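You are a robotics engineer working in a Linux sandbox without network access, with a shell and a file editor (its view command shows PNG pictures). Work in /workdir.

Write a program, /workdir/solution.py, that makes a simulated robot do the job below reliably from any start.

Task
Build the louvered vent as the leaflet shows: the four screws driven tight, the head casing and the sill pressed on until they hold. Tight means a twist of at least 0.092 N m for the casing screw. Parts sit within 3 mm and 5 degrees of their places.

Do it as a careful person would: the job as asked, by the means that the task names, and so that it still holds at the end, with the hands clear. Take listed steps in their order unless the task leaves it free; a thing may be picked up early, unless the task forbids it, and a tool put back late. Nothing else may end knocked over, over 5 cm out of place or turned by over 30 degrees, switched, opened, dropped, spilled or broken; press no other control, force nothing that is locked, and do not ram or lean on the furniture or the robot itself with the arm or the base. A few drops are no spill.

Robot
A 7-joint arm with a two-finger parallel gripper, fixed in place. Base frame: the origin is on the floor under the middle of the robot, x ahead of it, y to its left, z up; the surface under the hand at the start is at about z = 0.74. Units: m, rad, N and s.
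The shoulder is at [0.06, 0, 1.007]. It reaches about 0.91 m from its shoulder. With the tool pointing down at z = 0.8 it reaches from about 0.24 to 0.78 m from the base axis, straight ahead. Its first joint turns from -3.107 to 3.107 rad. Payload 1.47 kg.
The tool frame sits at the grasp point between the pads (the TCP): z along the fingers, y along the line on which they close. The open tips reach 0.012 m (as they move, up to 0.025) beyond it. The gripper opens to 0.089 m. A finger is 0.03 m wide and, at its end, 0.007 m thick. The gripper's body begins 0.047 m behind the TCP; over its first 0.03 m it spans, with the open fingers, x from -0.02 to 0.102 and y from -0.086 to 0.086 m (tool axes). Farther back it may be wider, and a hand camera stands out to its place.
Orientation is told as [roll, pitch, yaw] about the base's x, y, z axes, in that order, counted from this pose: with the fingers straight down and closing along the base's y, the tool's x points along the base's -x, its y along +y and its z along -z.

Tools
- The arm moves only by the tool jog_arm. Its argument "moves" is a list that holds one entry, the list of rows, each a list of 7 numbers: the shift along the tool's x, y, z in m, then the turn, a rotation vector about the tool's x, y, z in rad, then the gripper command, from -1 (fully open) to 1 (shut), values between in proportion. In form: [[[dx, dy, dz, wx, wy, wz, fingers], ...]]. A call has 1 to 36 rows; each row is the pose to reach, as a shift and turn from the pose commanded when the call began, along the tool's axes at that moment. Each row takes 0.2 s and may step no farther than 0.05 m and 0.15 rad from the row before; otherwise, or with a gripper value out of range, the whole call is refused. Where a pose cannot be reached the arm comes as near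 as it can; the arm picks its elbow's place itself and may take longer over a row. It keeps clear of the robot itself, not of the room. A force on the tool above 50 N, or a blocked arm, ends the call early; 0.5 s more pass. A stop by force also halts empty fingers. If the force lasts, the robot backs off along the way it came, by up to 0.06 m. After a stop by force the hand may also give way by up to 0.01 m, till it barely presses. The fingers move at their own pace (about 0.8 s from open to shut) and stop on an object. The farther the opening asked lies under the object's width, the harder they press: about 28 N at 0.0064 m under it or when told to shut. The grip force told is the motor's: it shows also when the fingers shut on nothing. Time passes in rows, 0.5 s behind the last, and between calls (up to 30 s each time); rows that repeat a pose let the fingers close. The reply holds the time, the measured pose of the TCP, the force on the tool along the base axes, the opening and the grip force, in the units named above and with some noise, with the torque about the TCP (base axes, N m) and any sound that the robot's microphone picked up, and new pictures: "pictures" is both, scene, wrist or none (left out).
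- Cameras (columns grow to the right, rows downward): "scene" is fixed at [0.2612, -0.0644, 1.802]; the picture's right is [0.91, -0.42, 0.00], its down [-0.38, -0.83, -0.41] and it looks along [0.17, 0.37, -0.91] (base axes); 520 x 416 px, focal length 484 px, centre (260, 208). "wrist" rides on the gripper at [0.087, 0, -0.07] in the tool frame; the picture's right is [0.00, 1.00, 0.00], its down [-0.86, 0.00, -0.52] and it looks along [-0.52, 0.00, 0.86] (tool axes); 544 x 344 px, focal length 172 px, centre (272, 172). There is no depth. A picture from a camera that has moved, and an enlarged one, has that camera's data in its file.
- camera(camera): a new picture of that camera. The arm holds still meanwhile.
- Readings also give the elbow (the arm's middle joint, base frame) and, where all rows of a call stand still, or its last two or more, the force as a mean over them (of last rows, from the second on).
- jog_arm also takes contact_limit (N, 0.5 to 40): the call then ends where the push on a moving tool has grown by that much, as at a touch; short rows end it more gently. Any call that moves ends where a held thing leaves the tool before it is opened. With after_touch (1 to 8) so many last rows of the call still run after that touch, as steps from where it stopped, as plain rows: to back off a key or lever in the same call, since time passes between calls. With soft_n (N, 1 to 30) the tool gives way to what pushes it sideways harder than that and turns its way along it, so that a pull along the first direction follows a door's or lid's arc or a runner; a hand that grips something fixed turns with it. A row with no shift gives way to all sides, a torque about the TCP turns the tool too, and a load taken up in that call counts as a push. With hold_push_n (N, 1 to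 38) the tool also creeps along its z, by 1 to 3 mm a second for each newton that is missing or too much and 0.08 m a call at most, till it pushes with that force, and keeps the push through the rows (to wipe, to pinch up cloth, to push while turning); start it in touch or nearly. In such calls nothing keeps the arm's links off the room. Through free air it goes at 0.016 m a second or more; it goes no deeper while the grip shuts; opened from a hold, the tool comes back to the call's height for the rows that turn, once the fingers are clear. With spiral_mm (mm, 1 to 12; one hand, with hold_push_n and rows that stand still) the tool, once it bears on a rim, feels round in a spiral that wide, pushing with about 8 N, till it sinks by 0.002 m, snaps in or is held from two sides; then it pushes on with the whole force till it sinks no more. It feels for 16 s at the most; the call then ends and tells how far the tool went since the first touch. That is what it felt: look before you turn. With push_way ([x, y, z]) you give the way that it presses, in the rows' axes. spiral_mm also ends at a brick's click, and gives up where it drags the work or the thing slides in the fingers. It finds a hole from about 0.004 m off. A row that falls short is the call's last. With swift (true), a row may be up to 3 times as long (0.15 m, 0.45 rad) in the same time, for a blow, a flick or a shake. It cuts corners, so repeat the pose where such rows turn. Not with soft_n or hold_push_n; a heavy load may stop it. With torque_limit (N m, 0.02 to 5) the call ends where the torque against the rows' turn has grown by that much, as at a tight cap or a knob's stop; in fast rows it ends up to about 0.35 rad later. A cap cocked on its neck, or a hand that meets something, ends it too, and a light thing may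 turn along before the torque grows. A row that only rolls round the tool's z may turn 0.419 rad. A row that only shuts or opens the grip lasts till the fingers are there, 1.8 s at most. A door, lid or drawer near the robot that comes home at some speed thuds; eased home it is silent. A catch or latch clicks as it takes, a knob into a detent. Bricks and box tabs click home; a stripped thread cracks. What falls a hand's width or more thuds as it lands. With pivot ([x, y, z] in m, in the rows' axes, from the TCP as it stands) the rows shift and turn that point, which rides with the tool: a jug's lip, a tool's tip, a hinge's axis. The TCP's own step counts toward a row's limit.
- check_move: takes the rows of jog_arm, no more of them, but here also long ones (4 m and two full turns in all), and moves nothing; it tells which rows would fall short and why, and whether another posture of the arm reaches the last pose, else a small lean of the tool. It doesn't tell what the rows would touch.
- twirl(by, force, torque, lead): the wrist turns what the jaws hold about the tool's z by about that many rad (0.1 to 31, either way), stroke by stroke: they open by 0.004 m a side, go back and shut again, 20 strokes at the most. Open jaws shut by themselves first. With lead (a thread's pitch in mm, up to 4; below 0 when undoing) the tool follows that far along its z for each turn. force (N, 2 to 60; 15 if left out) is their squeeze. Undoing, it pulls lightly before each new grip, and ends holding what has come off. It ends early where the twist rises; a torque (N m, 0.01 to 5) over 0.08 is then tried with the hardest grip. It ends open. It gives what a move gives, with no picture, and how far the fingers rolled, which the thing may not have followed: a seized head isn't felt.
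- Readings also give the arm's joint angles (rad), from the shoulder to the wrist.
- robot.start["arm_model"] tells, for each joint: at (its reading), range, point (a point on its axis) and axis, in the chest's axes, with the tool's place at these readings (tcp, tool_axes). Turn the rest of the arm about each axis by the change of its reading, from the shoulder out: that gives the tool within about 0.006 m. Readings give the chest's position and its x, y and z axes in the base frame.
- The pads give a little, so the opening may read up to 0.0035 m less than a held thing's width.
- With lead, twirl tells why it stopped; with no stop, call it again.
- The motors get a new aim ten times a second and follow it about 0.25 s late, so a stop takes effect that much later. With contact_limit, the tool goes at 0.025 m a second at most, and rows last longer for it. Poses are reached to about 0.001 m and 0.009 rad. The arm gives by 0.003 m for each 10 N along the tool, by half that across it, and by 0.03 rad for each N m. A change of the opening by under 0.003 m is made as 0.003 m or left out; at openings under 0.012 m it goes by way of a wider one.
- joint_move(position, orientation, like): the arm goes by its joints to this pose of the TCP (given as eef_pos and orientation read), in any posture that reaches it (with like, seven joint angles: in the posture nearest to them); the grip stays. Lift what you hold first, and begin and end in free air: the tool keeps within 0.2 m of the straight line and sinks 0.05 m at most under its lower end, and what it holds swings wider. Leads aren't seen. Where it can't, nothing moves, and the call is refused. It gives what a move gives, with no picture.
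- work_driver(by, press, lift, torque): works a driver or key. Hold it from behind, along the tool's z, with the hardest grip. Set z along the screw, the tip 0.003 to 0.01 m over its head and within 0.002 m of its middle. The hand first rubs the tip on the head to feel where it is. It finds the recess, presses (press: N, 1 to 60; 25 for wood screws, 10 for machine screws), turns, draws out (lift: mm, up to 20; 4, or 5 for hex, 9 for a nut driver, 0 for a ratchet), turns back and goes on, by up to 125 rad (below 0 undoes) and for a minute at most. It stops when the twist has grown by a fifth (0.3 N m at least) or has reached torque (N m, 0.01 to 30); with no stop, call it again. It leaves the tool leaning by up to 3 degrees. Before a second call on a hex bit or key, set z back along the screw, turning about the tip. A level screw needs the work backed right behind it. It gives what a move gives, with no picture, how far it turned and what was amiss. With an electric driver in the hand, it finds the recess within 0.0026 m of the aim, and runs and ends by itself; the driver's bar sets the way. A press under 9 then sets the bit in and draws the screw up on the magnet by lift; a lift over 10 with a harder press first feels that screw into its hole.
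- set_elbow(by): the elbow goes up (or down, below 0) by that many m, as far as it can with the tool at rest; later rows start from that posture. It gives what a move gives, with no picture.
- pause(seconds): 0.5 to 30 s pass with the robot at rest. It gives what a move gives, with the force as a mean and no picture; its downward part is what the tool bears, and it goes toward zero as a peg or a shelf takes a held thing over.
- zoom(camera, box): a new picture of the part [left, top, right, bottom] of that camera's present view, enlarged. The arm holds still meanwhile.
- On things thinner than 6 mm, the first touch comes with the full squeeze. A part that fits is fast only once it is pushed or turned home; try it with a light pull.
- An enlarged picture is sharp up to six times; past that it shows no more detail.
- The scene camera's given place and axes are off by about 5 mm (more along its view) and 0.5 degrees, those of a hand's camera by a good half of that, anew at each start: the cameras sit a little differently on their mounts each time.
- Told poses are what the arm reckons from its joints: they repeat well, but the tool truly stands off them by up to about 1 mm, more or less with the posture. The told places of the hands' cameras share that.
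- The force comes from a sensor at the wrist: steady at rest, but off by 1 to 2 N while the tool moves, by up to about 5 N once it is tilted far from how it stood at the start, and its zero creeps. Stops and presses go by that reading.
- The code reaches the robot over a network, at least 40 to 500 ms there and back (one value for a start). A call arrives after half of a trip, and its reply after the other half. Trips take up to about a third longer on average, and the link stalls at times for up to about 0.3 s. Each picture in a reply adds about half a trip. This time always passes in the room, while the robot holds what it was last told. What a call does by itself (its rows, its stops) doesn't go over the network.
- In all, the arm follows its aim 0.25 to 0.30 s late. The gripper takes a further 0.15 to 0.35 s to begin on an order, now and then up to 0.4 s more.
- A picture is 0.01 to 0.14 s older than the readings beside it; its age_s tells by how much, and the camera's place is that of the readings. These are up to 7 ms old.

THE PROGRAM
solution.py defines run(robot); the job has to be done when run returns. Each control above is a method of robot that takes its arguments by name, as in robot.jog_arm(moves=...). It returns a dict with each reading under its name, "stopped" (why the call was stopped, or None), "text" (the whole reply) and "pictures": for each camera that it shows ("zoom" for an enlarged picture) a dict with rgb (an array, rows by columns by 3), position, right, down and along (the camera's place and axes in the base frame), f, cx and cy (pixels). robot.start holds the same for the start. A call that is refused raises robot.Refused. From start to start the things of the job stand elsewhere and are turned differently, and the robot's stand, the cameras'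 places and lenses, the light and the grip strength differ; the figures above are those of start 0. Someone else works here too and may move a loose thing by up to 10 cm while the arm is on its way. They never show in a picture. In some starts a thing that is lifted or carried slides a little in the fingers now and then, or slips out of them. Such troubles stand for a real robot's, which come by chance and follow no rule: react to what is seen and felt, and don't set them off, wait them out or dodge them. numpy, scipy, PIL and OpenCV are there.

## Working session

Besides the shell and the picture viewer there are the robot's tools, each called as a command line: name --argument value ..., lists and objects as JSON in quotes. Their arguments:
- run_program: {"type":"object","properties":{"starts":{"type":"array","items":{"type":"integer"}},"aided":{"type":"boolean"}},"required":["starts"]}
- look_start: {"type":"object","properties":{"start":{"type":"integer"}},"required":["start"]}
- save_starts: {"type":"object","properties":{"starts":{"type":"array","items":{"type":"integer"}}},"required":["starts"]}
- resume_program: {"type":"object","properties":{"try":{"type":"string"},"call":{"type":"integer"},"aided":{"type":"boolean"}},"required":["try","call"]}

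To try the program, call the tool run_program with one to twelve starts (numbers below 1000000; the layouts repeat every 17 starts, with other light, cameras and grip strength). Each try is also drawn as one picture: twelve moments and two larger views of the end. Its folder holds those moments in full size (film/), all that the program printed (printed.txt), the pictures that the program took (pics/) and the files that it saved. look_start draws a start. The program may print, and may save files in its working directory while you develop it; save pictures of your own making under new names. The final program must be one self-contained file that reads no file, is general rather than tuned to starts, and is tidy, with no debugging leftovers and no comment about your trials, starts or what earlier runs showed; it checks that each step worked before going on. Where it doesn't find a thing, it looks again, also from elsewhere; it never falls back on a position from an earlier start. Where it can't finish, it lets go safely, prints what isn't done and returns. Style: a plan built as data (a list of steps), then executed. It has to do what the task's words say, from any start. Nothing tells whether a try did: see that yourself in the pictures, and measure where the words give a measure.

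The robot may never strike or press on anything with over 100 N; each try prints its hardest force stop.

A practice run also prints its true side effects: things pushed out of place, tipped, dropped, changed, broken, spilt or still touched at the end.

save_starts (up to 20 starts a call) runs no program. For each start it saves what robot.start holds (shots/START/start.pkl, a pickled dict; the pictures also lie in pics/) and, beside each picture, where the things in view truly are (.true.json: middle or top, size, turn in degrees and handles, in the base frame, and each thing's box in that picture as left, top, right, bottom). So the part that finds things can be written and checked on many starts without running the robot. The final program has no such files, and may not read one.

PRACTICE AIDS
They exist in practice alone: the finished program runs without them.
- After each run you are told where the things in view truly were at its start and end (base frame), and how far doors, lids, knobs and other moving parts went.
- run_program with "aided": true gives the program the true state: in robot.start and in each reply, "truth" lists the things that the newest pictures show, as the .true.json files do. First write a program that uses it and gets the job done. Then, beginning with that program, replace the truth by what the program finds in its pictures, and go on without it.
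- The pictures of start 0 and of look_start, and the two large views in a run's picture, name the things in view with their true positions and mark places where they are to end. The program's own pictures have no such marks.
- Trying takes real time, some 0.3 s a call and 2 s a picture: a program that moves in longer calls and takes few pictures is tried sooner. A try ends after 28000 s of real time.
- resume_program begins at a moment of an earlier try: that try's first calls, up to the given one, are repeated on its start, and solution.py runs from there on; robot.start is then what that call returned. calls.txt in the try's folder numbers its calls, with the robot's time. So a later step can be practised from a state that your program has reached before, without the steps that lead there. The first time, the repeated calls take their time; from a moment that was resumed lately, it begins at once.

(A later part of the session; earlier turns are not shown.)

```bash
cd /workdir/dev; ls; wc -l p*.py; cat mk.py; cat wrap.py
```

```text
base0.py
cal0.npy
data.py
dbg.py
dv.sh
e1.py
e10.py
e11.py
e12.py
e13.py
e14.py
e15.py
e2.py
e3.py
e4.py
e5.py
e6.py
e7.py
e8.py
e9.py
e_.py
ed.py
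fl.py
kin.py
lg.py
lib.py
mk.py
off.py
p1_core.py
p2_parts.py
p3_vision.py
p4_old.txt
p4_room.py
p5_job.py
sh.py
sl.py
t1.py
t10.py
t11.py
t12.py
t13.py
t14.py
t15.py
t16.py
t17.py
t18.py
t19.py
t2.py
t20.py
t21.py
t22.py
t23.py
t24.py
t25.py
t26.py
t27.py
t28.py
t29.py
t3.py
t30.py
t31.py
t32.py
t33.py
t34.py
t35.py
t36.py
t37.py
t38.py
t39.py
t4.py
t40.py
t41.py
t42.py
t43.py
t44.py
t45.py
t46.py
t47.py
t48.py
t49.py
t5.py
t50.py
t51.py
t52.py
t53.py
t54.py
t55.py
t56.py
t57.py
t58.py
t6.py
t60.py
t7.py
t8.py
t9.py
t_bit.py
t_lean.py
t_seat.py
u.py
v.sh
vv.sh
wrap.py
x_1.py
x_a.py
x_d.py
x_j.py
x_p.py
x_r.py
x_room.py
x_s.py
x_t.py
x_v.py
   336 p1_core.py
   143 p2_parts.py
   408 p3_vision.py
   426 p4_room.py
  1029 p5_job.py
  2342 total
"""mk.py [final] | [stop=STEP] [from=RUNDIR:STEP]"""
import sys,pickle,glob
src=''.join(open(f).read() for f in sorted(glob.glob('/workdir/dev/p[0-9]_*.py')))
a=dict((x.split('=',1)+[''])[:2] for x in sys.argv[1:])
if 'final' in a:
    import re; src=re.sub(r'(?m)^ *(note\(|LOG\.append\().*\n','',src)
else:
    src+=open('/workdir/dev/wrap.py').read()
    res=None
    if 'from' in a:
        d,what,*stp=a['from'].split(':'); d=glob.glob(f'/workdir/runs/{d}*')[0]
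        n,state=pickle.load(open(d+'/log.pkl','rb'))[1][what]; res=pickle.dumps(((stp or [what])[0],n,state)); print('resume',d,'call',n)
    src+=f'STOP={a.get("stop")!r}\nRESUME={res!r}\n'
    if 'extra' in a: src+=open(a['extra']).read()
open('/workdir/solution.py','w').write(src); compile(src,'s','exec')


# ======== debug wrapper (not part of the final program)
import pickle, time, copyreg, os
np.set_printoptions(precision=1, suppress=True, linewidth=200)
LOG=[]; TXT=[]; STATE={}
def note(*a):
    TXT.append(f'[{Proxy.n}] '+' '.join(str(x) for x in a))
_print=print
def print(*a):
    a=[str(x)[:90] for x in a]
    if 'job' in STATE: SAVED[f'@{Proxy.n}']=(Proxy.n,flat_state(STATE['job']))
    note('PRINT',*a); _print(f'[{Proxy.n}]',*a)
class Proxy:
    n=0; last=None; truth=None
    def __init__(s,r): s._r=r; s.start=r.start; s.Refused=r.Refused
    def __getattr__(s,name):
        f=getattr(s._r,name)
        def call(**k):
            r=f(**k); Proxy.n+=1; Proxy.last=r
            if name in('zoom','camera'): Proxy.truth=r.get('truth')
            else:
                heard=[l for l in r['text'].split('\n') if l.startswith('heard')]
                if r.get('stopped') or heard or 'hold_push_n' in k or STATE.get('verbose'): note('   ',name,{a:b for a,b in k.items() if a not in('moves','push_way')},'stop:',(r.get('stopped') or '').replace('the force on the tool changed by as much as was asked; the commanded pose now lies on the row\'s line, as far along as the tool got','touch'),heard,'F',r.get('force'),'M',r.get('moment'),'gap',r.get('finger_gap'),'z',r['eef_pos'][2])
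            return r
        return call
def PP(p): return (p.p,p.R)
def vinfo(v): return dict(n=v.n,cam=PP(v.camera),told=PP(v.told),table=v.table_,hand=v.hand_,truth=v.truth)
_vi=View.__init__
def vi(s,picture,correction,table,hand=()):
    _vi(s,picture,correction,table,hand); s.n=Proxy.n; s.table_=table; s.hand_=hand; s.truth=Proxy.truth
    LOG.append(dict(kind='view',step=STATE.get('what'),**vinfo(s)))
View.__init__=vi
def uv(p):
    j=STATE['job']; return ((j.frame.local(p) if j.frame else p)*1000)
_fit=View.fit
def fit(s,part,pose,play,reach):
    out,share=_fit(s,part,pose,play,reach); d=pose.inv()@out
    note('   fit',part.name,'share %.2f'%share,'at',uv(out.p),'d',d.p*1000,np.degrees(turn_of(d.R)))
    LOG.append(dict(kind='fit',step=STATE.get('what'),part=part.name,pose=PP(pose),out=PP(out),play=play,reach=reach,share=share,held=STATE['job'].part is part,**vinfo(s)))
    return out,share
View.fit=fit
_search=View.search
def search(s,faces,middle,span,step,count=1,spacing=0.03):
    r=_search(s,faces,middle,span,step,count,spacing)
    note('   search',faces[0][0],[('%.2f'%a,*np.round(uv(p.p)[:2]).astype(int).tolist()) for a,p in r])
    LOG.append(dict(kind='search',step=STATE.get('what'),faces=faces,middle=middle,span=span,stepsize=step,found=[(a,PP(p)) for a,p in r],**vinfo(s)))
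    return r
View.search=search
_hole=View.hole
def hole(s,place,diameter,reach):
    r=_hole(s,place,diameter,reach)
    note('   hole',None if r is None else uv(s.at_height(r,place[2])))
    LOG.append(dict(kind='hole',step=STATE.get('what'),place=place,diameter=diameter,reach=reach,pixel=r,**vinfo(s)))
    return r
View.hole=hole
_cal=Eye.calibrate
def cal(s,*a):
    r=_cal(s,*a); note('   cal',s.correction.p*1000,np.degrees(turn_of(s.correction.R))*10,'frame',r[0].p*1000,'%.2f'%np.degrees(r[0].yaw),'miss %.2f'%(r[1]*1000)); return r
Eye.calibrate=cal
_follow=Arm.follow
def follow(s,poses,*a,**k):
    r=_follow(s,poses,*a,**k)
    if r and 'contact_limit' not in k and 'hold_push_n' not in k:
        note('   FOLLOW',r,'q',np.round(s.q*100),'want',np.round(s.model.posture(poses[-1])*100) if s.model.posture(poses[-1]) is not None else None,'off',s.tool.gap_to(poses[-1]),s.reply['text'][:200].replace('\n',' | '))
    return r
Arm.follow=follow
_unwind=Arm.unwind
def unwind(s):
    q=s.q; t=s.reply.get('t'); _unwind(s); note('   UNWIND',q,s.q,'took',s.reply['t']-(t or 0))
Arm.unwind=unwind
_feel=Worker.feel
def feel(s,goal,*a,**k):
    r=_feel(s,goal,*a,**k); note('   feel short %.1f'%(r*1000),'tcp',uv(s.arm.tool.p),'q',s.arm.q); return r
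Worker.feel=feel
_shut=Worker.shut_on
def shut(s,part,*a):
    r=_shut(s,part,*a); note('   shut',part.name,r,'%.1f'%(s.arm.gap*1000),'tool z',np.round(s.frame.R.T@s.arm.tool.z*100)); return r
Worker.shut_on=shut
def held_truth(s,tag):
    LOG.append(dict(kind='held',tag=tag,n=Proxy.n,part=s.part.name,tool=PP(s.arm.tool),hold=PP(s.hold),step=STATE.get('what'),gap=s.arm.gap))
    pose=s.arm.tool@s.hold; c=pose@((s.part.bulk.min(0)+s.part.bulk.max(0))/2)
    ts=[t for t in Proxy.truth or [] if s.part.name.split()[-1].replace('screw','casing screw') in t['name'] and 'centre' in t]
    if ts:
        t=min(ts,key=lambda t:np.linalg.norm(c-t['centre']))
        if np.linalg.norm(c-t['centre'])<0.06: note('   TRUTH',tag,s.part.name,'d(tool)',s.arm.tool.R.T@(t['centre']-c)*1000,'tilt',t.get('tilt'),'exp %.0f'%np.degrees(np.arccos(min(1,pose.z[2]))),'dyaw %.0f'%((t['yaw']-np.degrees(pose.yaw)+45)%90-45),'gap %.1f'%(s.arm.gap*1000))
_travel=Worker.travel
def travel(s,goal):
    _travel(s,goal)
    if s.part and AIDED(): s.eye.look(s.arm.tool@s.hold@s.part.corners,0.02); held_truth(s,'refit')
Worker.travel=travel
def AIDED(): return 'truth' in STATE['robot'].start
_shut2=Worker.shut_on
def shut2(s,part,*a):
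    r=_shut2(s,part,*a)
    if r and AIDED(): s.eye.look(s.arm.tool@s.hold@part.corners,6*MM); held_truth(s,'shut')
    return r
Worker.shut_on=shut2
PARTS={k:v for k,v in list(globals().items()) if isinstance(v,Part)}
class Pk(pickle.Pickler):
    def persistent_id(s,o):
        for k,v in PARTS.items():
            if o is v: return k
        if isinstance(o,Proxy): return 'robot'
        if isinstance(o,type) and o.__name__ in globals() and o.__module__==Pose.__module__: return o.__name__
        if isinstance(o,View): return 'none'
class Un(pickle.Unpickler):
    def persistent_load(s,k): return STATE['robot'] if k=='robot' else None if k=='none' else globals()[k]
def flat_state(o):
    if isinstance(o,Part): return ('#part',[k for k,v in PARTS.items() if v is o][0])
    if isinstance(o,Proxy): return ('#robot',)
    if isinstance(o,View): return None
    if type(o).__name__ in ('Pose','Arm','Eye','Room','Job','Kinematics'):
        return ('#obj',type(o).__name__,{k:flat_state(v) for k,v in o.__dict__.items() if not(type(o).__name__=='Eye' and k=='arm') and k!='reply'})
    if isinstance(o,defaultdict): return ('#dd',[(flat_state(k),flat_state(v)) for k,v in o.items()])
    if type(o).__name__=='Ground': return None
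    if isinstance(o,dict): return ('#dict',[(flat_state(k),flat_state(v)) for k,v in o.items()])
    if isinstance(o,list): return [flat_state(v) for v in o]
    if isinstance(o,tuple): return ('#tuple',[flat_state(v) for v in o])
    return o
def unflat(o):
    if isinstance(o,list): return [unflat(v) for v in o]
    if isinstance(o,tuple):
        if o[0]=='#part': return PARTS[o[1]]
        if o[0]=='#robot': return STATE['robot']
        if o[0]=='#dd': return defaultdict(list,{unflat(k):unflat(v) for k,v in o[1]})
        if o[0]=='#dict': return {unflat(k):unflat(v) for k,v in o[1]}
        if o[0]=='#tuple': return tuple(unflat(v) for v in o[1])
        x=object.__new__(globals()[o[1]]); x.__dict__.update({k:unflat(v) for k,v in o[2].items()}); return x
    return o
SAVED={}
_carry=carry_out
def carry_out(job,step):
    STATE['job']=job; STATE['what']=step[0]
    SAVED[step[0]]=(Proxy.n,flat_state(job))
    note('==',step[0],'t',job.arm.reply.get('t'))
    if step[0]==STOP: raise SystemExit
    return _carry(job,step)
_run=run
def run(robot):
    global PLAN,Job
    robot=STATE['robot']=Proxy(robot)
    if RESUME:
        what,n,state=pickle.loads(RESUME); Proxy.n=n
        job=unflat(state); job.eye.arm=job.arm; job.arm.reply={'text':''}; job.arm.__dict__.setdefault('sounds',[])
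        PLAN=PLAN[[s[0] for s in PLAN].index(what):]
        cls=Job; job.room.put('frame',job.frame,*FRAME_BOXES)
        for k,v in EXTRA.items(): job.__dict__.setdefault(k,v)
        cls.__new__=lambda c,*a:job; cls.__init__=lambda s,*a:None
    try: _run(robot)
    except SystemExit: print('exit')
    finally:
        open('log.txt','w').write('\n'.join(TXT)+'\n'); pickle.dump((LOG,SAVED),open('log.pkl','wb'))
EXTRA={'source':None,'astray':{},'tried':[],'driver_yaw':None}
```

```bash
cd /workdir/dev; sed -n 1,420p p5_job.py
```

```text
# ---------------------------------------------------------------- the job

# Where to look for loose parts, in the frame's axes; the nearest to a part's usual side comes first.
STATIONS = np.array([(0, -190, 0), (300, -150, 0), (380, 30, 0), (-330, -100, 0)]) * MM
# The views that measure the frame: a place on it (mm), the camera's swing and slant (degrees), its distance (mm).
MEASURING_VIEWS = ((0, 0, 80, -10, 250), (-150, -40, 0, 0, 180), (-100, 0, 20, 30, 250), (0, 0, 0, 0, 170),
                   (100, 0, -20, 30, 250), (150, -40, 0, 0, 180), (0, 0, -80, -10, 250))
# For each loose part: the search's step and least score, and the picture's half width.
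SEARCH = {CASING: (3 * MM, 0.35, 0.27), SILL: (3 * MM, 0.35, 0.22), HEAD: (3 * MM, 0.35, 0.22),
          SCREW: (MM, 0.24, 0.125)}
# For each bar: how high above its foot the fingertips stay, how high it may ride on its pegs before it is pressed,
# the places along it (mm) to take it, the best first, and the known things of its colour.
Bar = namedtuple("Bar", "depth rides offsets alike")
BARS = {CASING: Bar(MM, 2.5 * MM, (15, 25, 5, 40, 60), ("frame's casing",)),
        SILL: Bar(10 * MM, 4 * MM, (10, 20, 0, 35, -15, 50, -35, 65, -50, -65), ("frame's louver",)),
        HEAD: Bar(3 * MM, 4 * MM, (8, 0, 20, 35, -15, 50, -35), ("frame's casing",))}
# Grips on the driver that keep its bit in the camera's view: the lean (degrees), the height and the set-back (mm).
DRIVER_GRIPS = ((-30, 195, 0), (-40, 195, 0), (-20, 195, 0), (-50, 168, 8), (-60, 138, 5))
DOWN_GROOVE = unit((-1, 0, -1))
SCREW_LEAN = 55 * DEG
CORNER = 13 * MM
SWEEP_TILTS = ((0, 0), (15, 0), (30, 0), (40, 0), (0, 15), (0, -15), (20, 15), (20, -15))


SLAT_LYING = Pose((0, SLAT.height / 2, SLAT.width / 2), turn(X * np.pi / 2))
Grip = namedtuple("Grip", "cost hand held gap width")
Grip.__doc__ = """A way to take a slat: the tool's pose in its axes before and after the jaws shut, and their openings."""


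def usual_grips():
    """The ways to take a slat from the rack."""
    for (rank, lean), offset, level in product(enumerate((-20, 20, -10, 10, -30, 30, 40, 50)), (0, 25), (32, 38, 45)):
        hand = grasp((-offset * MM, 0, level * MM), (lean < 0) * np.pi, lean * DEG, SLAT.width)
        yield Grip(0.03 * rank + offset / 100 + (level - 32) / 25, hand, hand, SLAT.width + 9 * MM, SLAT.width)


def odd_grips():
    """The ways to take a slat that lies anyhow: by its edges, or by its faces, which the jaws may have to turn."""
    for offset, yaw, lean in product((0, 20, -20, 38, -38, 54, -54), (0, np.pi), (0, 20, -20, 40, -40, 60, -60)):
        cost, edge = abs(offset) / 200 + abs(lean) / 200, -CORNER * np.sign(lean)
        for level, roll in product((34, 44), (0, 20, -20, 40, -40)):
            point = np.array([offset, 0, level - abs(lean) / 6]) * MM
            held, pinch = grasp(point, yaw, lean * DEG, SLAT.width, edge), Pose((0, 0, (level + 58) / 2 * MM))
            hand = pinch @ Pose(R=turn(X * roll * DEG)) @ pinch.inv() @ held
            yield Grip(cost + (level - 34) / 50 + abs(roll) / 80, hand, held, (16 + abs(roll) / 2) * MM, SLAT.width)
        for depth, roll in product((-4, 1), (0, 15, -15)):
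            width, point = SLAT.height * np.cos(roll * DEG), np.array([offset, 0, depth - abs(roll) / 2]) * MM
            hand = SLAT_LYING.inv() @ grasp(point, yaw, lean * DEG, width, edge, roll * DEG)
            yield Grip(0.3 + cost + depth / 40 + abs(lean) / 200 + abs(roll) / 50, hand, hand, width + 9 * MM, width)


class Job(Worker):
    def __init__(self, robot):
        super().__init__(robot)
        self.tries = 0
        self.frame = self.rack = self.driver = self.driver_yaw = None
        self.sightings = []
        self.slots, self.grooves = list(range(9)), [*range(1, 9), 0]
        self.target = self.unpushed = None
        self.holes, self.heads = {}, {}
        self.groove_offsets = round_about((0, 0.4), product((0, 2.5, -2.5, 5, -5), (0.4, 1.9, -1.1, 3.4)))

    # ---- getting to know the place

    def find_frame(self):
        scene = camera_of(self.arm.robot.start["pictures"]["scene"])
        model = self.arm.model
        yaw = model.outward(scene.p + scene.z * (TABLE - scene.p[2]) / scene.z[2])
        yaw += (0, 0.35, -0.35, 0.8, -0.8)[self.tries % 5]
        spot = self.on_table(model.shoulder) + 0.48 * heading(yaw)
        self.look_down(spot, 0.455, yaw, 8 * DEG)
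        score, frame = self.eye.whole().search(FRAME.faces, spot, 0.5, 4 * MM)[0]
        if score < 0.3:
            raise Trouble("the frame is not in view")
        if frame.y @ (frame.p - model.shoulder) < 0:
            frame = frame @ Pose(R=turn(Z * np.pi))
        self.frame, self.sightings = frame, []
        self.look_down(frame @ (FRAME_HEIGHT * Z), 0.38)
        if self.sight_holes(14 * MM) < 3:
            raise Trouble("what looked like the frame has no screw holes")
        self.settle_frame()

    def sight_holes(self, reach):
        """Note where the frame's screw holes show from here. Tells how many did."""
        count = len(self.sightings)
        for hole in SCREW_HOLES - HOLE_SHADE * Z:
            view = self.eye.look(self.frame @ hole)
            pixel = view.hole(self.frame @ hole, 4.2 * MM, reach) if view.shows(self.frame @ hole) else None
            if pixel is not None:
                self.sightings.append((view, hole, pixel))
        return len(self.sightings) - count

    def settle_frame(self):
        self.frame, miss = self.eye.calibrate(self.sightings, self.frame)
        self.table = self.frame.p[2]
        self.room.put("table", self.frame, (-2000, 2000, -2000, 2000, -500, 0))
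        self.room.put("frame", self.frame, *FRAME_BOXES)
        self.room.put("leaflet", self.frame @ Pose((0, 98 * MM, 0), turn(-26.8 * DEG * X)), (-400, 190, 0, 60, 0, 300))
        self.room.put("leaflet's foot", self.frame, (-400, 190, 98, 500, 0, 10))
        return miss

    def find_driver(self):
        """Find the electric driver by the cross on its top, and the stand by the hand driver beside it."""
        spots = [self.frame @ (u * MM, v * MM, 0) for u, v in ((280, 100), (300, -50), (430, 100), (150, 150))]
        for spot in ([self.on_table(self.driver.p)] if self.driver else []) + spots:
            for _ in range(2):
                self.look_down(spot + 0.227 * Z, 0.26, slant=20 * DEG)
                view = self.eye.look(spot + 0.227 * Z, 0.14)
                score, pose = view.search(DRIVER.faces, spot, 0.14, MM)[0]
                if score < 0.26:
                    break
                pose += DRIVER_FOOT * Z
                pose, share = self.eye.look(pose @ DRIVER.corners).fit(DRIVER, pose, STANDING, 4 * MM)
                if share > 0.6:
                    self.driver = pose
                    return self.place_stand(view)
                spot = self.on_table(pose.p)
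        raise Trouble("the electric driver was not found")

    def place_stand(self, view):
        foot = self.on_table(self.driver.p)
        score, other = view.search(HAND_DRIVER_FACES, foot, 0.1, MM)[0]
        beside = other.p - foot
        if score > 0.3 and 0.06 < np.linalg.norm(beside) < 0.11:
            stand = Pose(foot, axes_from(Z, beside))
            self.room.put("stand", stand, (-55, 139, -35, 35, 0, 70))
            self.room.put("hand driver", other, (-18, 18, -18, 18, 0, 198))
        else:
            self.room.put("stand", Pose(foot, self.frame.R), (-55, 139, -90, 90, 0, 70))
            self.room.put("hand driver", Pose(foot, self.frame.R), (45, 100, -70, 70, 0, 198))
        self.room.put("driver", self.driver, DRIVER_BOX)
        self.room.drop("unseen")

    def calibrate(self):
        """Learn how the camera truly sits from the frame's screw holes, seen from several sides."""
        yaw = self.arm.model.outward(self.frame.p)
        for u, v, swing, slant, distance in MEASURING_VIEWS:
            target = self.frame @ (u * MM, v * MM, FRAME_HEIGHT)
            self.look_down(target, distance * MM, yaw + swing * DEG, slant * DEG)
            self.sight_holes(10 * MM)
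            miss = self.settle_frame()
        if len(self.sightings) < 16 or miss > 0.5 * MM:
            raise Trouble("the frame's holes could not be measured")

    def relocate_frame(self):
        """Measure the frame anew: it has some play in its fence."""
        self.sightings = []
        self.look_down(self.frame @ (FRAME_HEIGHT * Z), 0.24 + 0.04 * self.tries)
        if self.sight_holes(5 * MM) < 3:
            raise Trouble("the frame's holes are not in view")
        frame, miss = self.eye.locate(self.sightings, self.frame)
        note('   LOCATE',self.frame.local(frame.p)*1000,(frame.yaw-self.frame.yaw)/DEG,miss*1000)
        if miss > MM:
            raise Trouble("the frame's holes could not be measured")
        self.frame = frame

    def find_rack(self):
        for station in np.roll(STATIONS, 1 - self.tries, 0)[:2]:
            spot = self.frame @ station
            self.look_down(spot, 0.42)
            score, pose = self.eye.look(spot, 0.26).search(RACK.faces, spot, 0.2, 3 * MM)[0]
            if score < 0.25:
                continue
            self.look_down(pose.p + 0.06 * Z, 0.3)
            view = self.eye.look(pose @ RACK.corners, 0.03)
            pose = view.search(RACK.faces, pose.p, 0.16, 2 * MM)[0][1]
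            pose, share = view.fit(RACK, pose, FLAT, 6 * MM)
            if share > 0.3:
                self.rack = pose
                self.room.put("rack", pose, *RACK_BOXES)
                for slot in self.slots:
                    self.room.put(f"slat {slot}", self.slot_pose(slot), SLAT.box)
                return
        raise Trouble("the rack of slats was not found")

    # ---- loose parts

    def sight(self, part, spot, count):
        """Likely poses of a part on the free table round a spot, from where the camera is."""
        step, least, span = SEARCH[part]
        found = self.eye.look(spot, span).search(part.faces, spot, span, step, count, max(part.width, 0.03))
        return [pose for score, pose in found
                if score > least and self.room.clearance(pose.p + 3 * MM * Z, skip=["table", "litter"]) > 0]

    def spots_for(self, part):
        """Places where a part was seen: earlier, and then in a survey of the table."""
        leads = self.leads[part]
        while leads:
            yield leads.pop(0)
        for station in STATIONS if part is CASING else np.roll(STATIONS, -1, 0):
            spot = self.frame @ station
            self.look_down(spot, 0.45)
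            tiles = [(u, v, 0) for u in (-0.11, 0.11) for v in (-0.06, 0.1)] if part is SCREW else [(0, 0, 0)]
            for tile in tiles:
                for pose in self.sight(part, spot + self.frame.R @ tile, 4 if part is SCREW else 2):
                    if all(np.linalg.norm(pose.p - lead) > 0.02 for lead in leads):
                        leads.append(pose.p)
            while leads:
                yield leads.pop(0)

    def find_at(self, part, spot):
        """The pose of a part on the table round a spot, or None. What lies round it is noted in self.ground."""
        self.look_down(spot, 0.33)
        for pose in sorted(self.sight(part, spot, 3), key=lambda pose: np.linalg.norm(pose.p - spot) > 0.03):
            view = self.eye.look(pose @ part.corners, 0.01 + part.length / 40)
            fits = [view.fit(part, pose @ flip, FLAT, 4 * MM + part.length / 40) for flip in part.flips[:2]]
            pose, share = max(fits, key=lambda fit: fit[1])
            if share > (0.5 if self.tries < 2 else 0.3):
                self.note_ground(self.eye.look(pose.p, Ground.SPAN), pose.p, part, pose)
                return pose
        return None

    def find(self, part):
        self.ground = None
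        for spot in self.spots_for(part):
            pose = self.find_at(part, spot)
            if pose:
                return pose
        raise Trouble(f"no {part.name} was found")

    def approach(self, part, pose, grip, gap):
        """Hover over a grip and look once more. Gives the part's pose and the grip as they are now."""
        self.leads[part].insert(0, self.on_table(pose.p))
        self.arm.set_gap(gap)
        self.travel(grip + 0.045 * Z)
        view = self.eye.look(pose @ part.corners)
        view.depth = self.room.depths(view, ("frame", "rack", "stand"))
        now, share = view.fit(part, pose, FLAT, 3 * MM)
        if share < 0.3:
            self.tried.append(grip)
            raise Trouble(f"the {part.name} is no longer seen where it was")
        return now, now @ pose.inv() @ grip

    def best_seat(self, part, hold, places):
        """The best of some poses for a held part, which may be rolled a little for the arm's sake; or None."""
        options = [(abs(roll) * 4, place @ Pose(R=turn(X * roll)))
                   for place in places for roll in np.array([0, 3, -3, 5, -5, 8, -8]) * DEG]
        return best_of(options, lambda pose: self.merit(pose @ hold.inv(), part.width + 0.012, ["frame"]))

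    def bar_grip(self, part, pose, places):
        """The best grip and opening for taking a casing or the sill across its width, or None."""
        def merit(option):
            worth = self.untried(option[0]) and self.merit(*option, ["table"])
            seat = worth > 0 and self.best_seat(part, option[0].inv() @ pose, places)
            return worth * (0.5 + 0.5 * self.merit(seat @ pose.inv() @ option[0], option[1], ["frame"])) if seat else 0

        bar, options = BARS[part], []
        for (rank, offset), side, (lean, high), slack in product(
                enumerate(bar.offsets), (1, -1), ((0, 0), (0, 4 * MM), (0.3, 0.3 * CORNER)), (0.016, 0.008)):
            grip = pose @ grasp((side * offset * MM, 0, bar.depth + high), (side < 0) * np.pi, lean, part.width)
            options.append((0.1 * rank + 70 * high + 20 * (0.016 - slack), (grip, part.width + slack)))
        return best_of(options, merit)

    def find_bar(self, part, places):
        """The pose of a bar on the table. One that was lost may have to be fetched, and rolled onto its foot."""
        spot = self.astray.pop(part, None)
        if spot is None:
            return self.find(part)
        pose = self.tries < 2 and self.find_at(part, spot)
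        if pose and np.linalg.norm(pose.p - spot) < 0.08:
            self.astray[part] = spot
            return pose
        for _ in range(6):
            pose = self.find_astray(part, spot, BARS[part].alike, [place + PEG_HEIGHT * Z for place in places])
            rests = (pose @ part.corners)[:, 2].min() < self.table + 4 * MM and abs(pose.x[2]) < 0.03
            if rests and pose.z[2] > 0.98:
                return Pose.flat(*self.on_table(pose.p), pose.yaw)
            if not (rests and self.roll_bar(part, pose)):
                self.fetch_bar(part, pose)
            spot = self.astray[part]
        raise Trouble(f"the {part.name} does not come to lie on its foot")

    def ground_in_front(self, u=0):
        """Look at the table in front of the frame."""
        front = self.frame @ (STATIONS[0] + u * X)
        self.look_down(front, 0.33)
        return Ground(self.eye.look(front, Ground.SPAN), front, self.room.low_boxes())

    def fetch_bar(self, part, pose):
        """Take a bar however it lies, and lay it on the free table in front of the frame."""
        level = Pose(pose @ part.middle, axes_from(Z - pose.x * pose.x[2], pose.x)) @ Pose(-part.middle)
        gap, here, front = np.hypot(part.width, part.height) + 0.012, self.ground, self.ground_in_front()
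        beds = [(abs(u) + abs(v + 0.19), self.frame @ Pose.flat(u, v, 0, np.pi * (pose.x @ self.frame.x < 0)))
                for u in (0, 0.04, -0.04) for v in np.linspace(-0.25, -0.13, 7)]
        bed = self.choose(beds, f"lay the {part.name} down",
                          lambda bed: front.bears(bed @ part.bulk) and min(1, front.clearance(bed @ part.bulk, 0) / 0.05))
        options = [(abs(x) + 20 * high, level @ grasp((x, 0, high), side, 0, part.width))
                   for x in np.linspace(-0.06, 0.06, 7) for side in (0, np.pi)
                   for high in np.linspace(2 * MM, part.height - 6 * MM, 5)]
        self.ground = here
        grip = self.choose(options, f"fetch the {part.name}", lambda grip: self.untried(grip) and min(
            self.room_to_take(grip, gap), self.merit(bed @ level.inv() @ grip, gap, ["table", "litter"])))
        self.tried.append(grip)
        self.arm.set_gap(gap)
        with self.room.having("stray", pose, part.box):
            self.travel(grip - 0.04 * grip.z)
        self.feel(grip, 3)
        unloaded = self.arm.force
        if not self.shut_on(part, self.arm.tool.inv() @ level, gap / 2, gap / 2 - 0.01):
            self.rise(0.04)
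            raise Trouble(f"the fingers missed the {part.name}")
        self.draw_out(unloaded)
        self.ground = front
        self.source = bed, front
        self.put_back()

    def roll_bar(self, part, pose):
        """Roll a bar a quarter turn toward its foot, with the fingertips on its upper face. Tells if there was room."""
        corners, middle, options = pose @ part.corners, pose @ part.middle, []
        height = corners[:, 2].max() - self.table
        for side, about in product((1, -1), (0, np.pi)):
            way = side * heading(pose.yaw + np.pi / 2)
            edge = self.on_table(middle + ((corners - middle) @ way).max() * way)
            arc = [grasp(edge + turn(np.cross(Z, way) * angle) @ ((height - MM) * Z - 9 * MM * way) + 7 * MM * way,
                         pose.yaw + about, 0, 0) for angle in np.linspace(0, 66 * DEG, 23)]
            if pose.z @ way < 0.5 and min(self.room_for(pose @ part.bulk + 0.04 * way, 3 * MM, ["table"])) > 0:
                options.append((0, (arc, way)))
        choice = best_of(options, lambda option: min(self.merit(tool, MM, ["table"]) for tool in option[0][::11]))
        if choice:
            arc, way = choice
            self.arm.set_gap(0)
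            self.travel(arc[0] + 0.02 * Z)
            higher = self.feel(arc[0] - 4 * MM * Z, 2, 2 * MM) - 5 * MM
            self.arm.follow([tool + higher * Z for tool in arc], contact_limit=15)
            note("   ROLL", higher * 1000, self.arm.force, self.arm.reply["stopped"])
            self.arm.move(self.arm.aim + 0.015 * way + 8 * MM * Z)
            self.arm.ease_off(0.04)
            self.astray[part] = self.on_table(middle + height * way)
        return bool(choice)

    def take_bar(self, part, places):
        """Take a casing or the sill; one that leaves the fingers no room is first slid aside."""
        for _ in range(3):
            pose = self.find_bar(part, places)
            choice = self.bar_grip(part, pose, places)
            if choice:
                self.pinch_bar(part, pose, *choice)
                return self.rise(0.06)
            self.slide_bar(part, pose, places)
        raise Trouble(f"the {part.name} does not come to lie where it can be taken")

    def slide_bar(self, part, pose, places):
        """Pinch a bar wherever the fingers have room, and slide it over the table to where it can be taken."""
        gap, body = part.width + 7 * MM, pose @ part.grid(6 * MM)
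        options = [(abs(share) + 60 * high, grasp(pose @ (share * part.length, 0, high), pose.yaw + side, 0, part.width))
                   for share in np.linspace(-0.45, 0.45, 11) for side in (0, np.pi)
                   for high in np.linspace(BARS[part].depth, part.height - 2.5 * MM, 5)]
        grip = self.choose(options, f"take or shift the {part.name}",
                           lambda grip: self.untried(grip) and self.merit(grip, gap, ["table"], 2 * MM))
        least = np.minimum(self.room_for(body, 0), 0) - 2 * MM

        def merit(shift):
            for share in np.linspace(0.2, 1, 5):
                if (np.any(self.room_for(body + share * shift, 0) < least)
                        or self.merit(grip + share * shift, gap, ["table"]) <= 0):
                    return -1.0
            return 1.0 if self.bar_grip(part, pose + shift, places) else 0.1

        options = [(far + abs(np.cos(swing)) / 50, far * heading(pose.yaw + swing))
                   for swing in np.arange(8) * np.pi / 4 for far in (0.015, 0.03, 0.06)]
        shift = self.choose(options, f"shift the {part.name}", merit)
        note("   SLIDE", self.frame.R.T @ shift * 1000, pose.local(grip.p) * 1000, merit(shift))
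        self.pinch_bar(part, pose, grip, gap)
        self.feel(self.arm.aim + shift, 5)
        self.leads[part].insert(0, self.on_table(self.arm.tool @ self.hold.p))
        self.let_go(gap)
        self.rise(0.045)

    def pinch_bar(self, part, pose, grip, gap):
        pose, grip = self.approach(part, pose, grip, gap)
        self.glide(grip + 0.035 * Z)
        if self.feel(grip) > 3 * MM or not self.shut_on(part, self.arm.tool.inv() @ pose, part.width, 3 * MM):
            self.tried.append(grip)
            self.rise(0.05)
            raise Trouble(f"the fingers missed the {part.name}")
        self.hold.p[1] = 0
        self.leads[part].pop(0)
        self.astray.pop(part, None)

    def onto_pegs(self, goal):
        """Lower the held part toward a pose of the tool, feeling round for its pegs. Tells whether it is on them."""
        unloaded = self.arm.force[2]
        short = self.feel(goal - 2 * MM * Z, step=2.5 * MM) - 2 * MM
        while short > 2.5 * MM and self.arm.force[2] < unloaded + 7:
            self.arm.move(self.arm.aim - 1.5 * MM * Z)
            self.check_hold()
            short = self.arm.tool.p[2] - goal.p[2]
        if 2.5 * MM < short < PEG_HEIGHT + 2.5 * MM:
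            self.arm.bear_down(10, 3, spiral_mm=4)
            self.check_hold()
            short = self.arm.tool.p[2] - goal.p[2]
            note("   SPIRAL", short * 1000, self.frame.R.T @ (self.arm.tool.p - goal.p) * 1000)
        return short <= BARS[self.part].rides or self.arm.heard("snap")

    def seat(self, places):
        """Set the held part onto its pegs, in one of the poses that are right for it, and let go."""
        part = self.part
        place = self.best_seat(part, self.hold, places)
        if place is None:
            raise Trouble(f"no way to set down the {part.name}")
        self.travel(place @ self.hold.inv() + 0.04 * Z)
        self.arm.sounds.clear()
        for attempt, along in enumerate((0, 0, 4, -4)):
            if attempt == 1:
                outward = unit((place.p - self.frame.p) * (1, 1, 0))
                self.gauge(place + PEG_HEIGHT * Z + 7 * MM * place.x + 3 * MM * outward)
            goal = place @ self.hold.inv() + along * MM * place.x
            self.glide(goal + (15 * MM if attempt else PEG_HEIGHT + SLIDE) * Z)
            if self.onto_pegs(goal):
                self.let_go(part.width + 0.012)
                return self.arm.ease_off(0.045)
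            self.arm.ease_off(0.02)
        self.rise(0.03)
        raise Trouble(f"the {part.name} does not go onto its pegs")

    # ---- slats

    def slot_pose(self, slot):
```

```bash
cd /workdir/dev; sed -n 420,730p p5_job.py
```

```text
    def slot_pose(self, slot):
        return self.rack @ Pose((0, RACK_SLOTS[slot], SLAT_FOOT))

    def slat_pose(self, groove, depth):
        """The pose of a slat whose lower edge is a depth into a groove."""
        mouth = Pose((GROOVE_MOUTHS[groove], 0, FRAME_HEIGHT), axes_from(-DOWN_GROOVE, Y))
        return self.frame @ (mouth + depth * DOWN_GROOVE)

    def room_to_insert(self, grip, groove, depth):
        worth = 1.0
        for way in (depth, -0.045):
            if worth > 0:
                goal = self.slat_pose(groove, way) @ grip.held
                worth = min(worth, self.merit(goal, grip.width + 6 * MM, ["litter"], 2 * MM))
        return worth

    def target_for(self, grip):
        """The first empty groove to which a slat can be brought in a grip, and how deep; None if there is none."""
        targets = [(groove, depth) for groove in self.grooves for depth in (24 * MM, 18 * MM)]
        return next((target for target in targets if self.room_to_insert(grip, *target) > 0.3), None)

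    def grip_slat(self, pose, grip):
        """Shut the fingers on a slat, from a little way off."""
        goal = pose @ grip.hand
        if self.feel(goal) < 4 * MM:
            hold = self.arm.tool.inv() @ goal @ grip.held.inv()
            if self.shut_on(SLAT, hold, 0.975 * grip.width, 0.075 * grip.width + 2 * MM):
                self.hold.p[1] -= (self.hold @ SLAT.middle)[1]
                return True
        return False

    def take_slat(self):
        slot, groove = self.slots[0], self.grooves[0]
        self.target = groove, 24 * MM if 0 < groove < 8 else 18 * MM

        def merit(option):
            pose, grip = option
            worth = min(self.merit(pose @ grip.hand, grip.gap, [f"slat {slot}"], 1.5 * MM),
                        self.room_to_insert(grip, *self.target))
            return worth > 0 and worth * self.nearness(pose @ grip.hand, self.slat_pose(*self.target) @ grip.hand)

        options = [(grip.cost, (self.slot_pose(slot) @ flip, grip)) for grip in usual_grips() for flip in SLAT.flips[:2]]
        pose, grip = self.choose(options, "take a slat", merit)
        self.arm.set_gap(grip.gap)
        self.travel(pose @ grip.hand + 0.045 * Z)
        self.glide(pose @ grip.hand + 0.03 * Z)
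        taken = self.grip_slat(pose, grip)
        self.room.drop(f"slat {self.slots.pop(0)}")
        self.rise(0.082)
        if not taken:
            self.astray[SLAT] = self.on_table(pose.p)
            raise Trouble("the fingers missed the slat")

    def retrieve_slat(self):
        """Find a slat that went astray and take it up, unless it sits in a pair of grooves."""
        slots = {slot: self.slot_pose(slot) for slot in range(9) if slot not in self.slots}
        grooves = [self.slat_pose(groove, depth) for groove in self.grooves for depth in (0.03, GROOVE_LENGTH)]
        for _ in range(4):
            found = self.find_astray(SLAT, self.astray[SLAT], ("slat", "frame's louver"), [*slots.values(), *grooves])
            for slot, pose in slots.items():
                if np.all(np.abs(pose.local(found @ SLAT.bulk) - SLAT.middle) < SLAT.half + 0.01) and self.tries % 3:
                    self.slots.insert(0, slot)
                    return self.take_slat()
            for groove in self.grooves:
                spread = np.abs(self.slat_pose(groove, 0).local(found @ SLAT.bulk))
                if np.all(spread < (0.069, 0.0065, 0.07)) and self.tries % 3:
                    self.unpushed = groove
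                    return None
            if len(self.tried) < 2 and self.take_stray_slat(found):
                return None
            self.tried.clear()
            self.drag_slat(found if found.y[2] > 0 else found @ SLAT.flips[1])
        raise Trouble("the slat does not come to lie where it can be taken")

    def take_stray_slat(self, found):
        """Take a slat as it lies, if possible so that it can be put in at once. Tells whether there was a way."""
        def merit(option):
            pose, grip = option
            worth = self.untried(pose @ grip.hand) and self.room_to_take(pose @ grip.hand, grip.gap)
            return worth > 0 and worth * (1 if self.target_for(grip) else 0.4)

        with self.room.having("stray", found, SLAT.box):
            choice = best_of([(grip.cost / 2, (found @ flip, grip)) for grip in odd_grips() for flip in SLAT.flips], merit)
            if choice is None:
                return False
            pose, grip = choice
            self.target, goal = self.target_for(grip), pose @ grip.hand
            note("   GRIP", grip.cost, grip.gap, self.frame.R.T @ goal.z, grip.hand.p * 1000, self.target)
            self.arm.set_gap(grip.gap)
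            self.travel(goal - 0.04 * goal.z)
        unloaded = self.arm.force
        self.tried.append(goal)
        if not self.grip_slat(pose, grip):
            self.glide(goal - 0.04 * goal.z)
            raise Trouble("the fingers missed the slat")
        self.draw_out(unloaded)
        self.tried.clear()
        return True

    def drag_slat(self, pose):
        """Slide a slat to where it lies more freely."""
        sides = pose @ (np.array([(x, 0, z) for x in range(-50, 51, 25) for z in (-9, 67)]) * MM)

        def freedom(shift):
            return np.mean([np.clip(min(self.room_for(side[None] + shift, 0, ["table"])) / 0.01, 0.1, 1)
                            for side in sides])

        shifts = [(0.1 * (0.3 - back), pose @ (SLAT.middle + SLAT.half * (Y - back * way)), far * pose.R @ way)
                  for way, far, back in product((X, -X, Z, -Z), (0.03, 0.055, 0.085), (0, 0.3))]
        self.drag(SLAT, pose, pose.y, shifts, freedom)

    def lay_slat_aside(self):
        """Lay the held slat flat on the rack, or across the slats in it, with an edge standing out for a new grip."""
        across = len(self.slots) > 4
        bed = RACK_SLOTS[self.slots] if across else np.delete(RACK_SLOTS, self.slots)
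        level, rim = (SLAT_FOOT + SLAT.height, 0.04) if across else (RACK_HEIGHT, 0.055)
        options = []
        for side, quarter, flip, share in product((1, -1), (1, 3), SLAT.flips[:2], (0, 0.3, 0.5, 0.7, 1)):
            middle = self.rack @ (side * rim * (share == 0), bed.mean(), level)
            flat = Pose(R=turn(Z * (self.rack.yaw + quarter * np.pi / 2))) @ SLAT_LYING @ flip
            pose = Pose(R=turn(share * turn_between((flat @ self.hold.inv()).z, -Z))) @ flat
            options.append((share - np.linalg.norm(middle - self.frame.p), pose + middle - (pose @ SLAT.corners)[:, 2].min() * Z))
        gap = self.grip_gap + 0.012
        pose = self.choose(options, "lay the slat down",
                           lambda pose: self.merit(pose @ self.hold.inv() + 3 * MM * Z, gap, ["litter"], 2 * MM))
        self.lay_down(pose, gap)
        self.astray[SLAT] = self.on_table(pose @ SLAT.middle)

    def insert_slat(self):
        groove, depth = self.target
        self.travel(self.slat_pose(groove, -0.045) @ self.hold.inv())
        for offset in self.groove_offsets:
            hand = Pose(np.r_[offset, 0] * MM) @ self.hold.inv()
            self.glide(self.slat_pose(groove, -SLIDE) @ hand)
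            if self.feel(self.slat_pose(groove, depth) @ hand) < min(9 * MM, depth - 0.012):
                if SLAT not in self.astray:
                    self.groove_offsets = round_about(offset, self.groove_offsets)
                by_edges, self.unpushed = self.grip_gap > 0.03, groove
                self.let_go(self.grip_gap + 6 * MM)
                return self.glide(self.arm.aim - 0.035 * (self.arm.aim.z if by_edges else self.frame.R @ DOWN_GROOVE))
        self.glide(self.slat_pose(groove, -0.045) @ hand)
        self.target = None
        raise Trouble("the slat does not go into its grooves")

    def push_slat(self, groove, offset):
        """Push a slat down its grooves with shut fingers. Tells how far short of home it ended."""
        home = self.slat_pose(groove, GROOVE_LENGTH)
        options = []
        for (rank, lean), roll in product(enumerate(np.array([20, -20, 30, -30, 40, -40]) * DEG), (23, 35)):
            side = np.sign(lean)
            hand = grasp((offset, 0, SLAT.height), (lean < 0) * np.pi, lean, 0, -side * CORNER, -side * roll * DEG)
            options.append((0.05 * rank + (roll - 23) / 40, home @ hand))
        goal = self.choose(options, "push the slat",
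                           lambda pose: min(self.merit(pose + out * home.z, MM, ["frame"]) for out in (0, 0.055)))
        self.arm.set_gap(0)
        self.travel(goal + 0.055 * home.z)
        short = self.feel(goal - 5 * MM * home.z, 6) - 5 * MM
        self.glide(goal + 0.055 * home.z)
        return short

    def fit_slat(self):
        if self.unpushed is None and self.part is not SLAT:
            if SLAT in self.astray:
                self.retrieve_slat()
            else:
                self.take_slat()
        if self.part is SLAT and self.target is None:
            self.lay_slat_aside()
            self.retrieve_slat()
        if self.part is SLAT:
            if self.target is None:
                raise Trouble("the slat cannot be put in as it is held")
            self.insert_slat()
        groove = self.unpushed
        shorts = [self.push_slat(groove, 0)]
        if shorts[0] > 3 * MM:
            shorts = [self.push_slat(groove, offset) for offset in (0.035, -0.035, 0)]
        self.unpushed, home = None, self.slat_pose(groove, GROOVE_LENGTH)
        if np.abs(shorts).max() > 3 * MM:
            self.astray[SLAT] = self.on_table(home @ SLAT.middle)
            raise Trouble("the slat is not home in its grooves")
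        self.astray.pop(SLAT, None)
        self.grooves.remove(groove)
        self.room.put(f"frame's louver {groove}", home, SLAT.box)

    # ---- casings

    def fit_casing(self, v):
        places = [self.frame @ Pose.flat(0, v * MM, FRAME_HEIGHT, yaw) for yaw in (0, np.pi)]
        if self.part is not CASING:
            self.take_bar(CASING, places)
        self.seat(places)
        self.room.put(f"frame's casing {v}", self.frame, (-144, 144, v - 16, v + 16, 50, 63))

    def check_casing(self, v):
        """Measure a casing's two screw holes, which have to lie over the frame's."""
        for screw in np.flatnonzero(SCREW_HOLES[:, 1] * v > 0):
            place = self.frame @ (SCREW_HOLES[screw] + CASING.height * Z)
            self.look_down(place, 0.2, slant=0.15 * (self.tries % 4))
            view = self.eye.look(place)
            pixel = view.hole(place, 5.4 * MM, 4 * MM)
            if pixel is None or np.linalg.norm(view.at_height(pixel, place[2]) - place) > 3 * MM:
                raise Trouble("the casing's hole is not over the frame's")
            self.holes[screw] = view.at_height(pixel, place[2])

    # ---- screws

    @staticmethod
    def screw_grip(pose):
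        """The grip on a screw's head that leaves its shank free."""
        return grasp(pose.p, pose.yaw, SCREW_LEAN, SCREW.width, -CORNER)

    def pinch_screw(self, pose, grip, gap, leeway, skew=0.0):
        """Take a screw off the table. The jaws turn one that lies askew between them."""
        note('   PINCH', gap, skew / DEG, np.degrees(np.arccos(-grip.z[2])))
        pose, grip = self.approach(SCREW, pose, grip, gap)
        self.glide(grip + 10 * MM * Z)
        short = self.feel(grip - 3 * MM * Z, 2, 2 * MM) - 3 * MM
        self.arm.move(self.arm.aim + MM * Z)
        hold = self.arm.tool.inv() @ (Pose(pose.p + short * Z, turn(Z * skew) @ pose.R))
        if short > 3.5 * MM or not self.shut_on(SCREW, hold, SCREW.width, leeway):
            self.tried.append(grip)
            self.rise(0.04)
            raise Trouble("the fingers missed the screw")
        self.hold.p[1] = 0
        self.leads[SCREW].pop(0)
        self.rise(0.01)

    def head_merit(self, pose, gap=0.02):
        return self.untried(self.screw_grip(pose)) and self.merit(self.screw_grip(pose), gap, ["table"])

    def take_screw(self):
        """Take a screw by its head; one that lies awkwardly is first shifted to where there is room."""
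        for _ in range(5):
            pose = self.find(SCREW)
            for gap in (0.02, 0.015):
                if self.head_merit(pose, gap) > 0.3:
                    return self.pinch_screw(pose, self.screw_grip(pose), gap, 2.5 * MM)
            options = []
            for skew, way, lean, slack in product((0, 25, -25), (0, 180), (0, 20, -20, 40, 55), (11, 6)):
                across = abs(np.sin(skew * DEG))
                point, gap = pose @ (0.0115 * across * X), SCREW.width + slack * MM + 0.02 * across
                for edge in [-CORNER * np.sign(lean)] if lean else [0, -0.01, 0.01]:
                    grip = grasp(point, pose.yaw + (skew + way) * DEG, lean * DEG, SCREW.width, edge)
                    cost = 0.7 * across + abs(lean) / 250 + 5 * abs(edge) + 0.02 * (11 - slack)
                    options.append((cost, (grip, gap, skew * DEG)))
            choice = best_of(options, lambda option: self.untried(option[0]) and self.merit(*option[:2], ["table"]))
            if choice is None:
                self.sweep_screw(pose)
            else:
                self.shift_screw(pose, *choice)
        raise Trouble("the screw does not come to lie where it can be taken")

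    def room_to_lie(self, pose):
        """The merit of a pose on the table for a screw."""
        if not self.ground.bears(pose @ (2 * SCREW.bulk)):
            return -1.0
        return min(self.ground.clearance(pose @ SCREW.bulk, 0.008),
                   self.room.clearance(pose @ SCREW.bulk, 0.008, ["table", "litter"])) / 0.015

    def bed_for_screw(self, held, hold, gap):
        """A pose on the ground in view where a screw can be laid down and then be taken by its head, or None."""
        def merit(pose):
            worth = self.room_to_lie(pose)
            if worth > 0:
                worth = min(worth, self.merit(pose @ hold.inv(), gap, ["table"]))
            return min(worth, 2 * self.head_merit(pose) - 1.1) if worth > 0 else worth

        middle, options = self.on_table(self.ground.middle), []
        for dx, dy, yaw in product(*[np.linspace(-0.12, 0.12, 9)] * 2, np.arange(-6, 6) * np.pi / 6):
            pose = Pose.flat(*(middle + (dx, dy, 0)), held.yaw + yaw)
            options.append((3 * np.hypot(dx, dy) + abs(yaw) / 20, pose))
        return best_of(options, merit)

    def shift_screw(self, pose, grip, gap, skew):
        """Take a screw as it lies and lay it down better: close by, or else in front of the frame."""
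        held, here = Pose(pose.p, turn(Z * skew) @ pose.R), self.ground
        bed = self.bed_for_screw(held, grip.inv() @ held, gap)
        if bed is None:
            self.ground = self.ground_in_front(0.1)
            bed = self.bed_for_screw(held, grip.inv() @ held, gap)
        if bed is None:
            self.ground = here
            return self.sweep_screw(pose)
        there, self.ground = self.ground, here
        self.pinch_screw(pose, grip, gap, 6 * MM, skew)
        self.ground = there
        self.lay_down(bed, min(gap, self.grip_gap + 0.008))
        self.leads[SCREW].insert(0, bed.p)

    def sweeps(self, pose):
        """Ways to push a screw with an edge of the shut fingers: (cost, (the tool's first pose, its shift))."""
        tips, hand = upright(rectangle(-15, 15, -7, 7), finger_reach(0) / MM), hand_spheres(0)
        middle, body = self.on_table(pose @ SCREW.middle), pose @ SCREW.corners[::3]
        for swing, side, (tilt, roll), aside in product(range(24), range(4), SWEEP_TILTS, (0, 0.5, -0.5, 1, -1)):
            way = heading(self.frame.yaw + swing * 15 * DEG)
            left = np.cross(Z, way)
            R = turn((tilt * left + roll * way) * DEG) @ axes_from(-Z, turn(Z * side * np.pi / 2) @ way)
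            corners = tips @ R.T
            span = ((body - middle) @ left * np.sign(aside)).max() + np.ptp(corners @ left) / 2 - 4 * MM
            through = Pose(middle + aside * span * left - corners.mean(0) * (1, 1, 0) - corners[:, 2].min() * Z, R)
            backs = np.arange(-10, 60, 2) * MM
            spheres = through @ hand[hand[:, 2] > 0, :3] - backs[:, None, None] * way
            apart = (np.linalg.norm(spheres[:, :, None] - body, axis=-1) - hand[hand[:, 2] > 0, 3:]).min((1, 2))
            if apart.min() < -2 * MM:
                back = backs[apart < 2 * MM].max() + 2 * MM
                for far in (0.12, 0.08, 0.05, 0.03):
                    gain = far * way @ unit(self.frame @ STATIONS[0] - middle)
                    cost = (tilt + abs(roll)) / 100 + 0.6 * abs(aside) + 0.3 * (side % 2 == 0) + 0.3 * (far < 0.04)
                    yield cost - 5 * gain * (1 - abs(aside)), (through - back * way, far * way)
```

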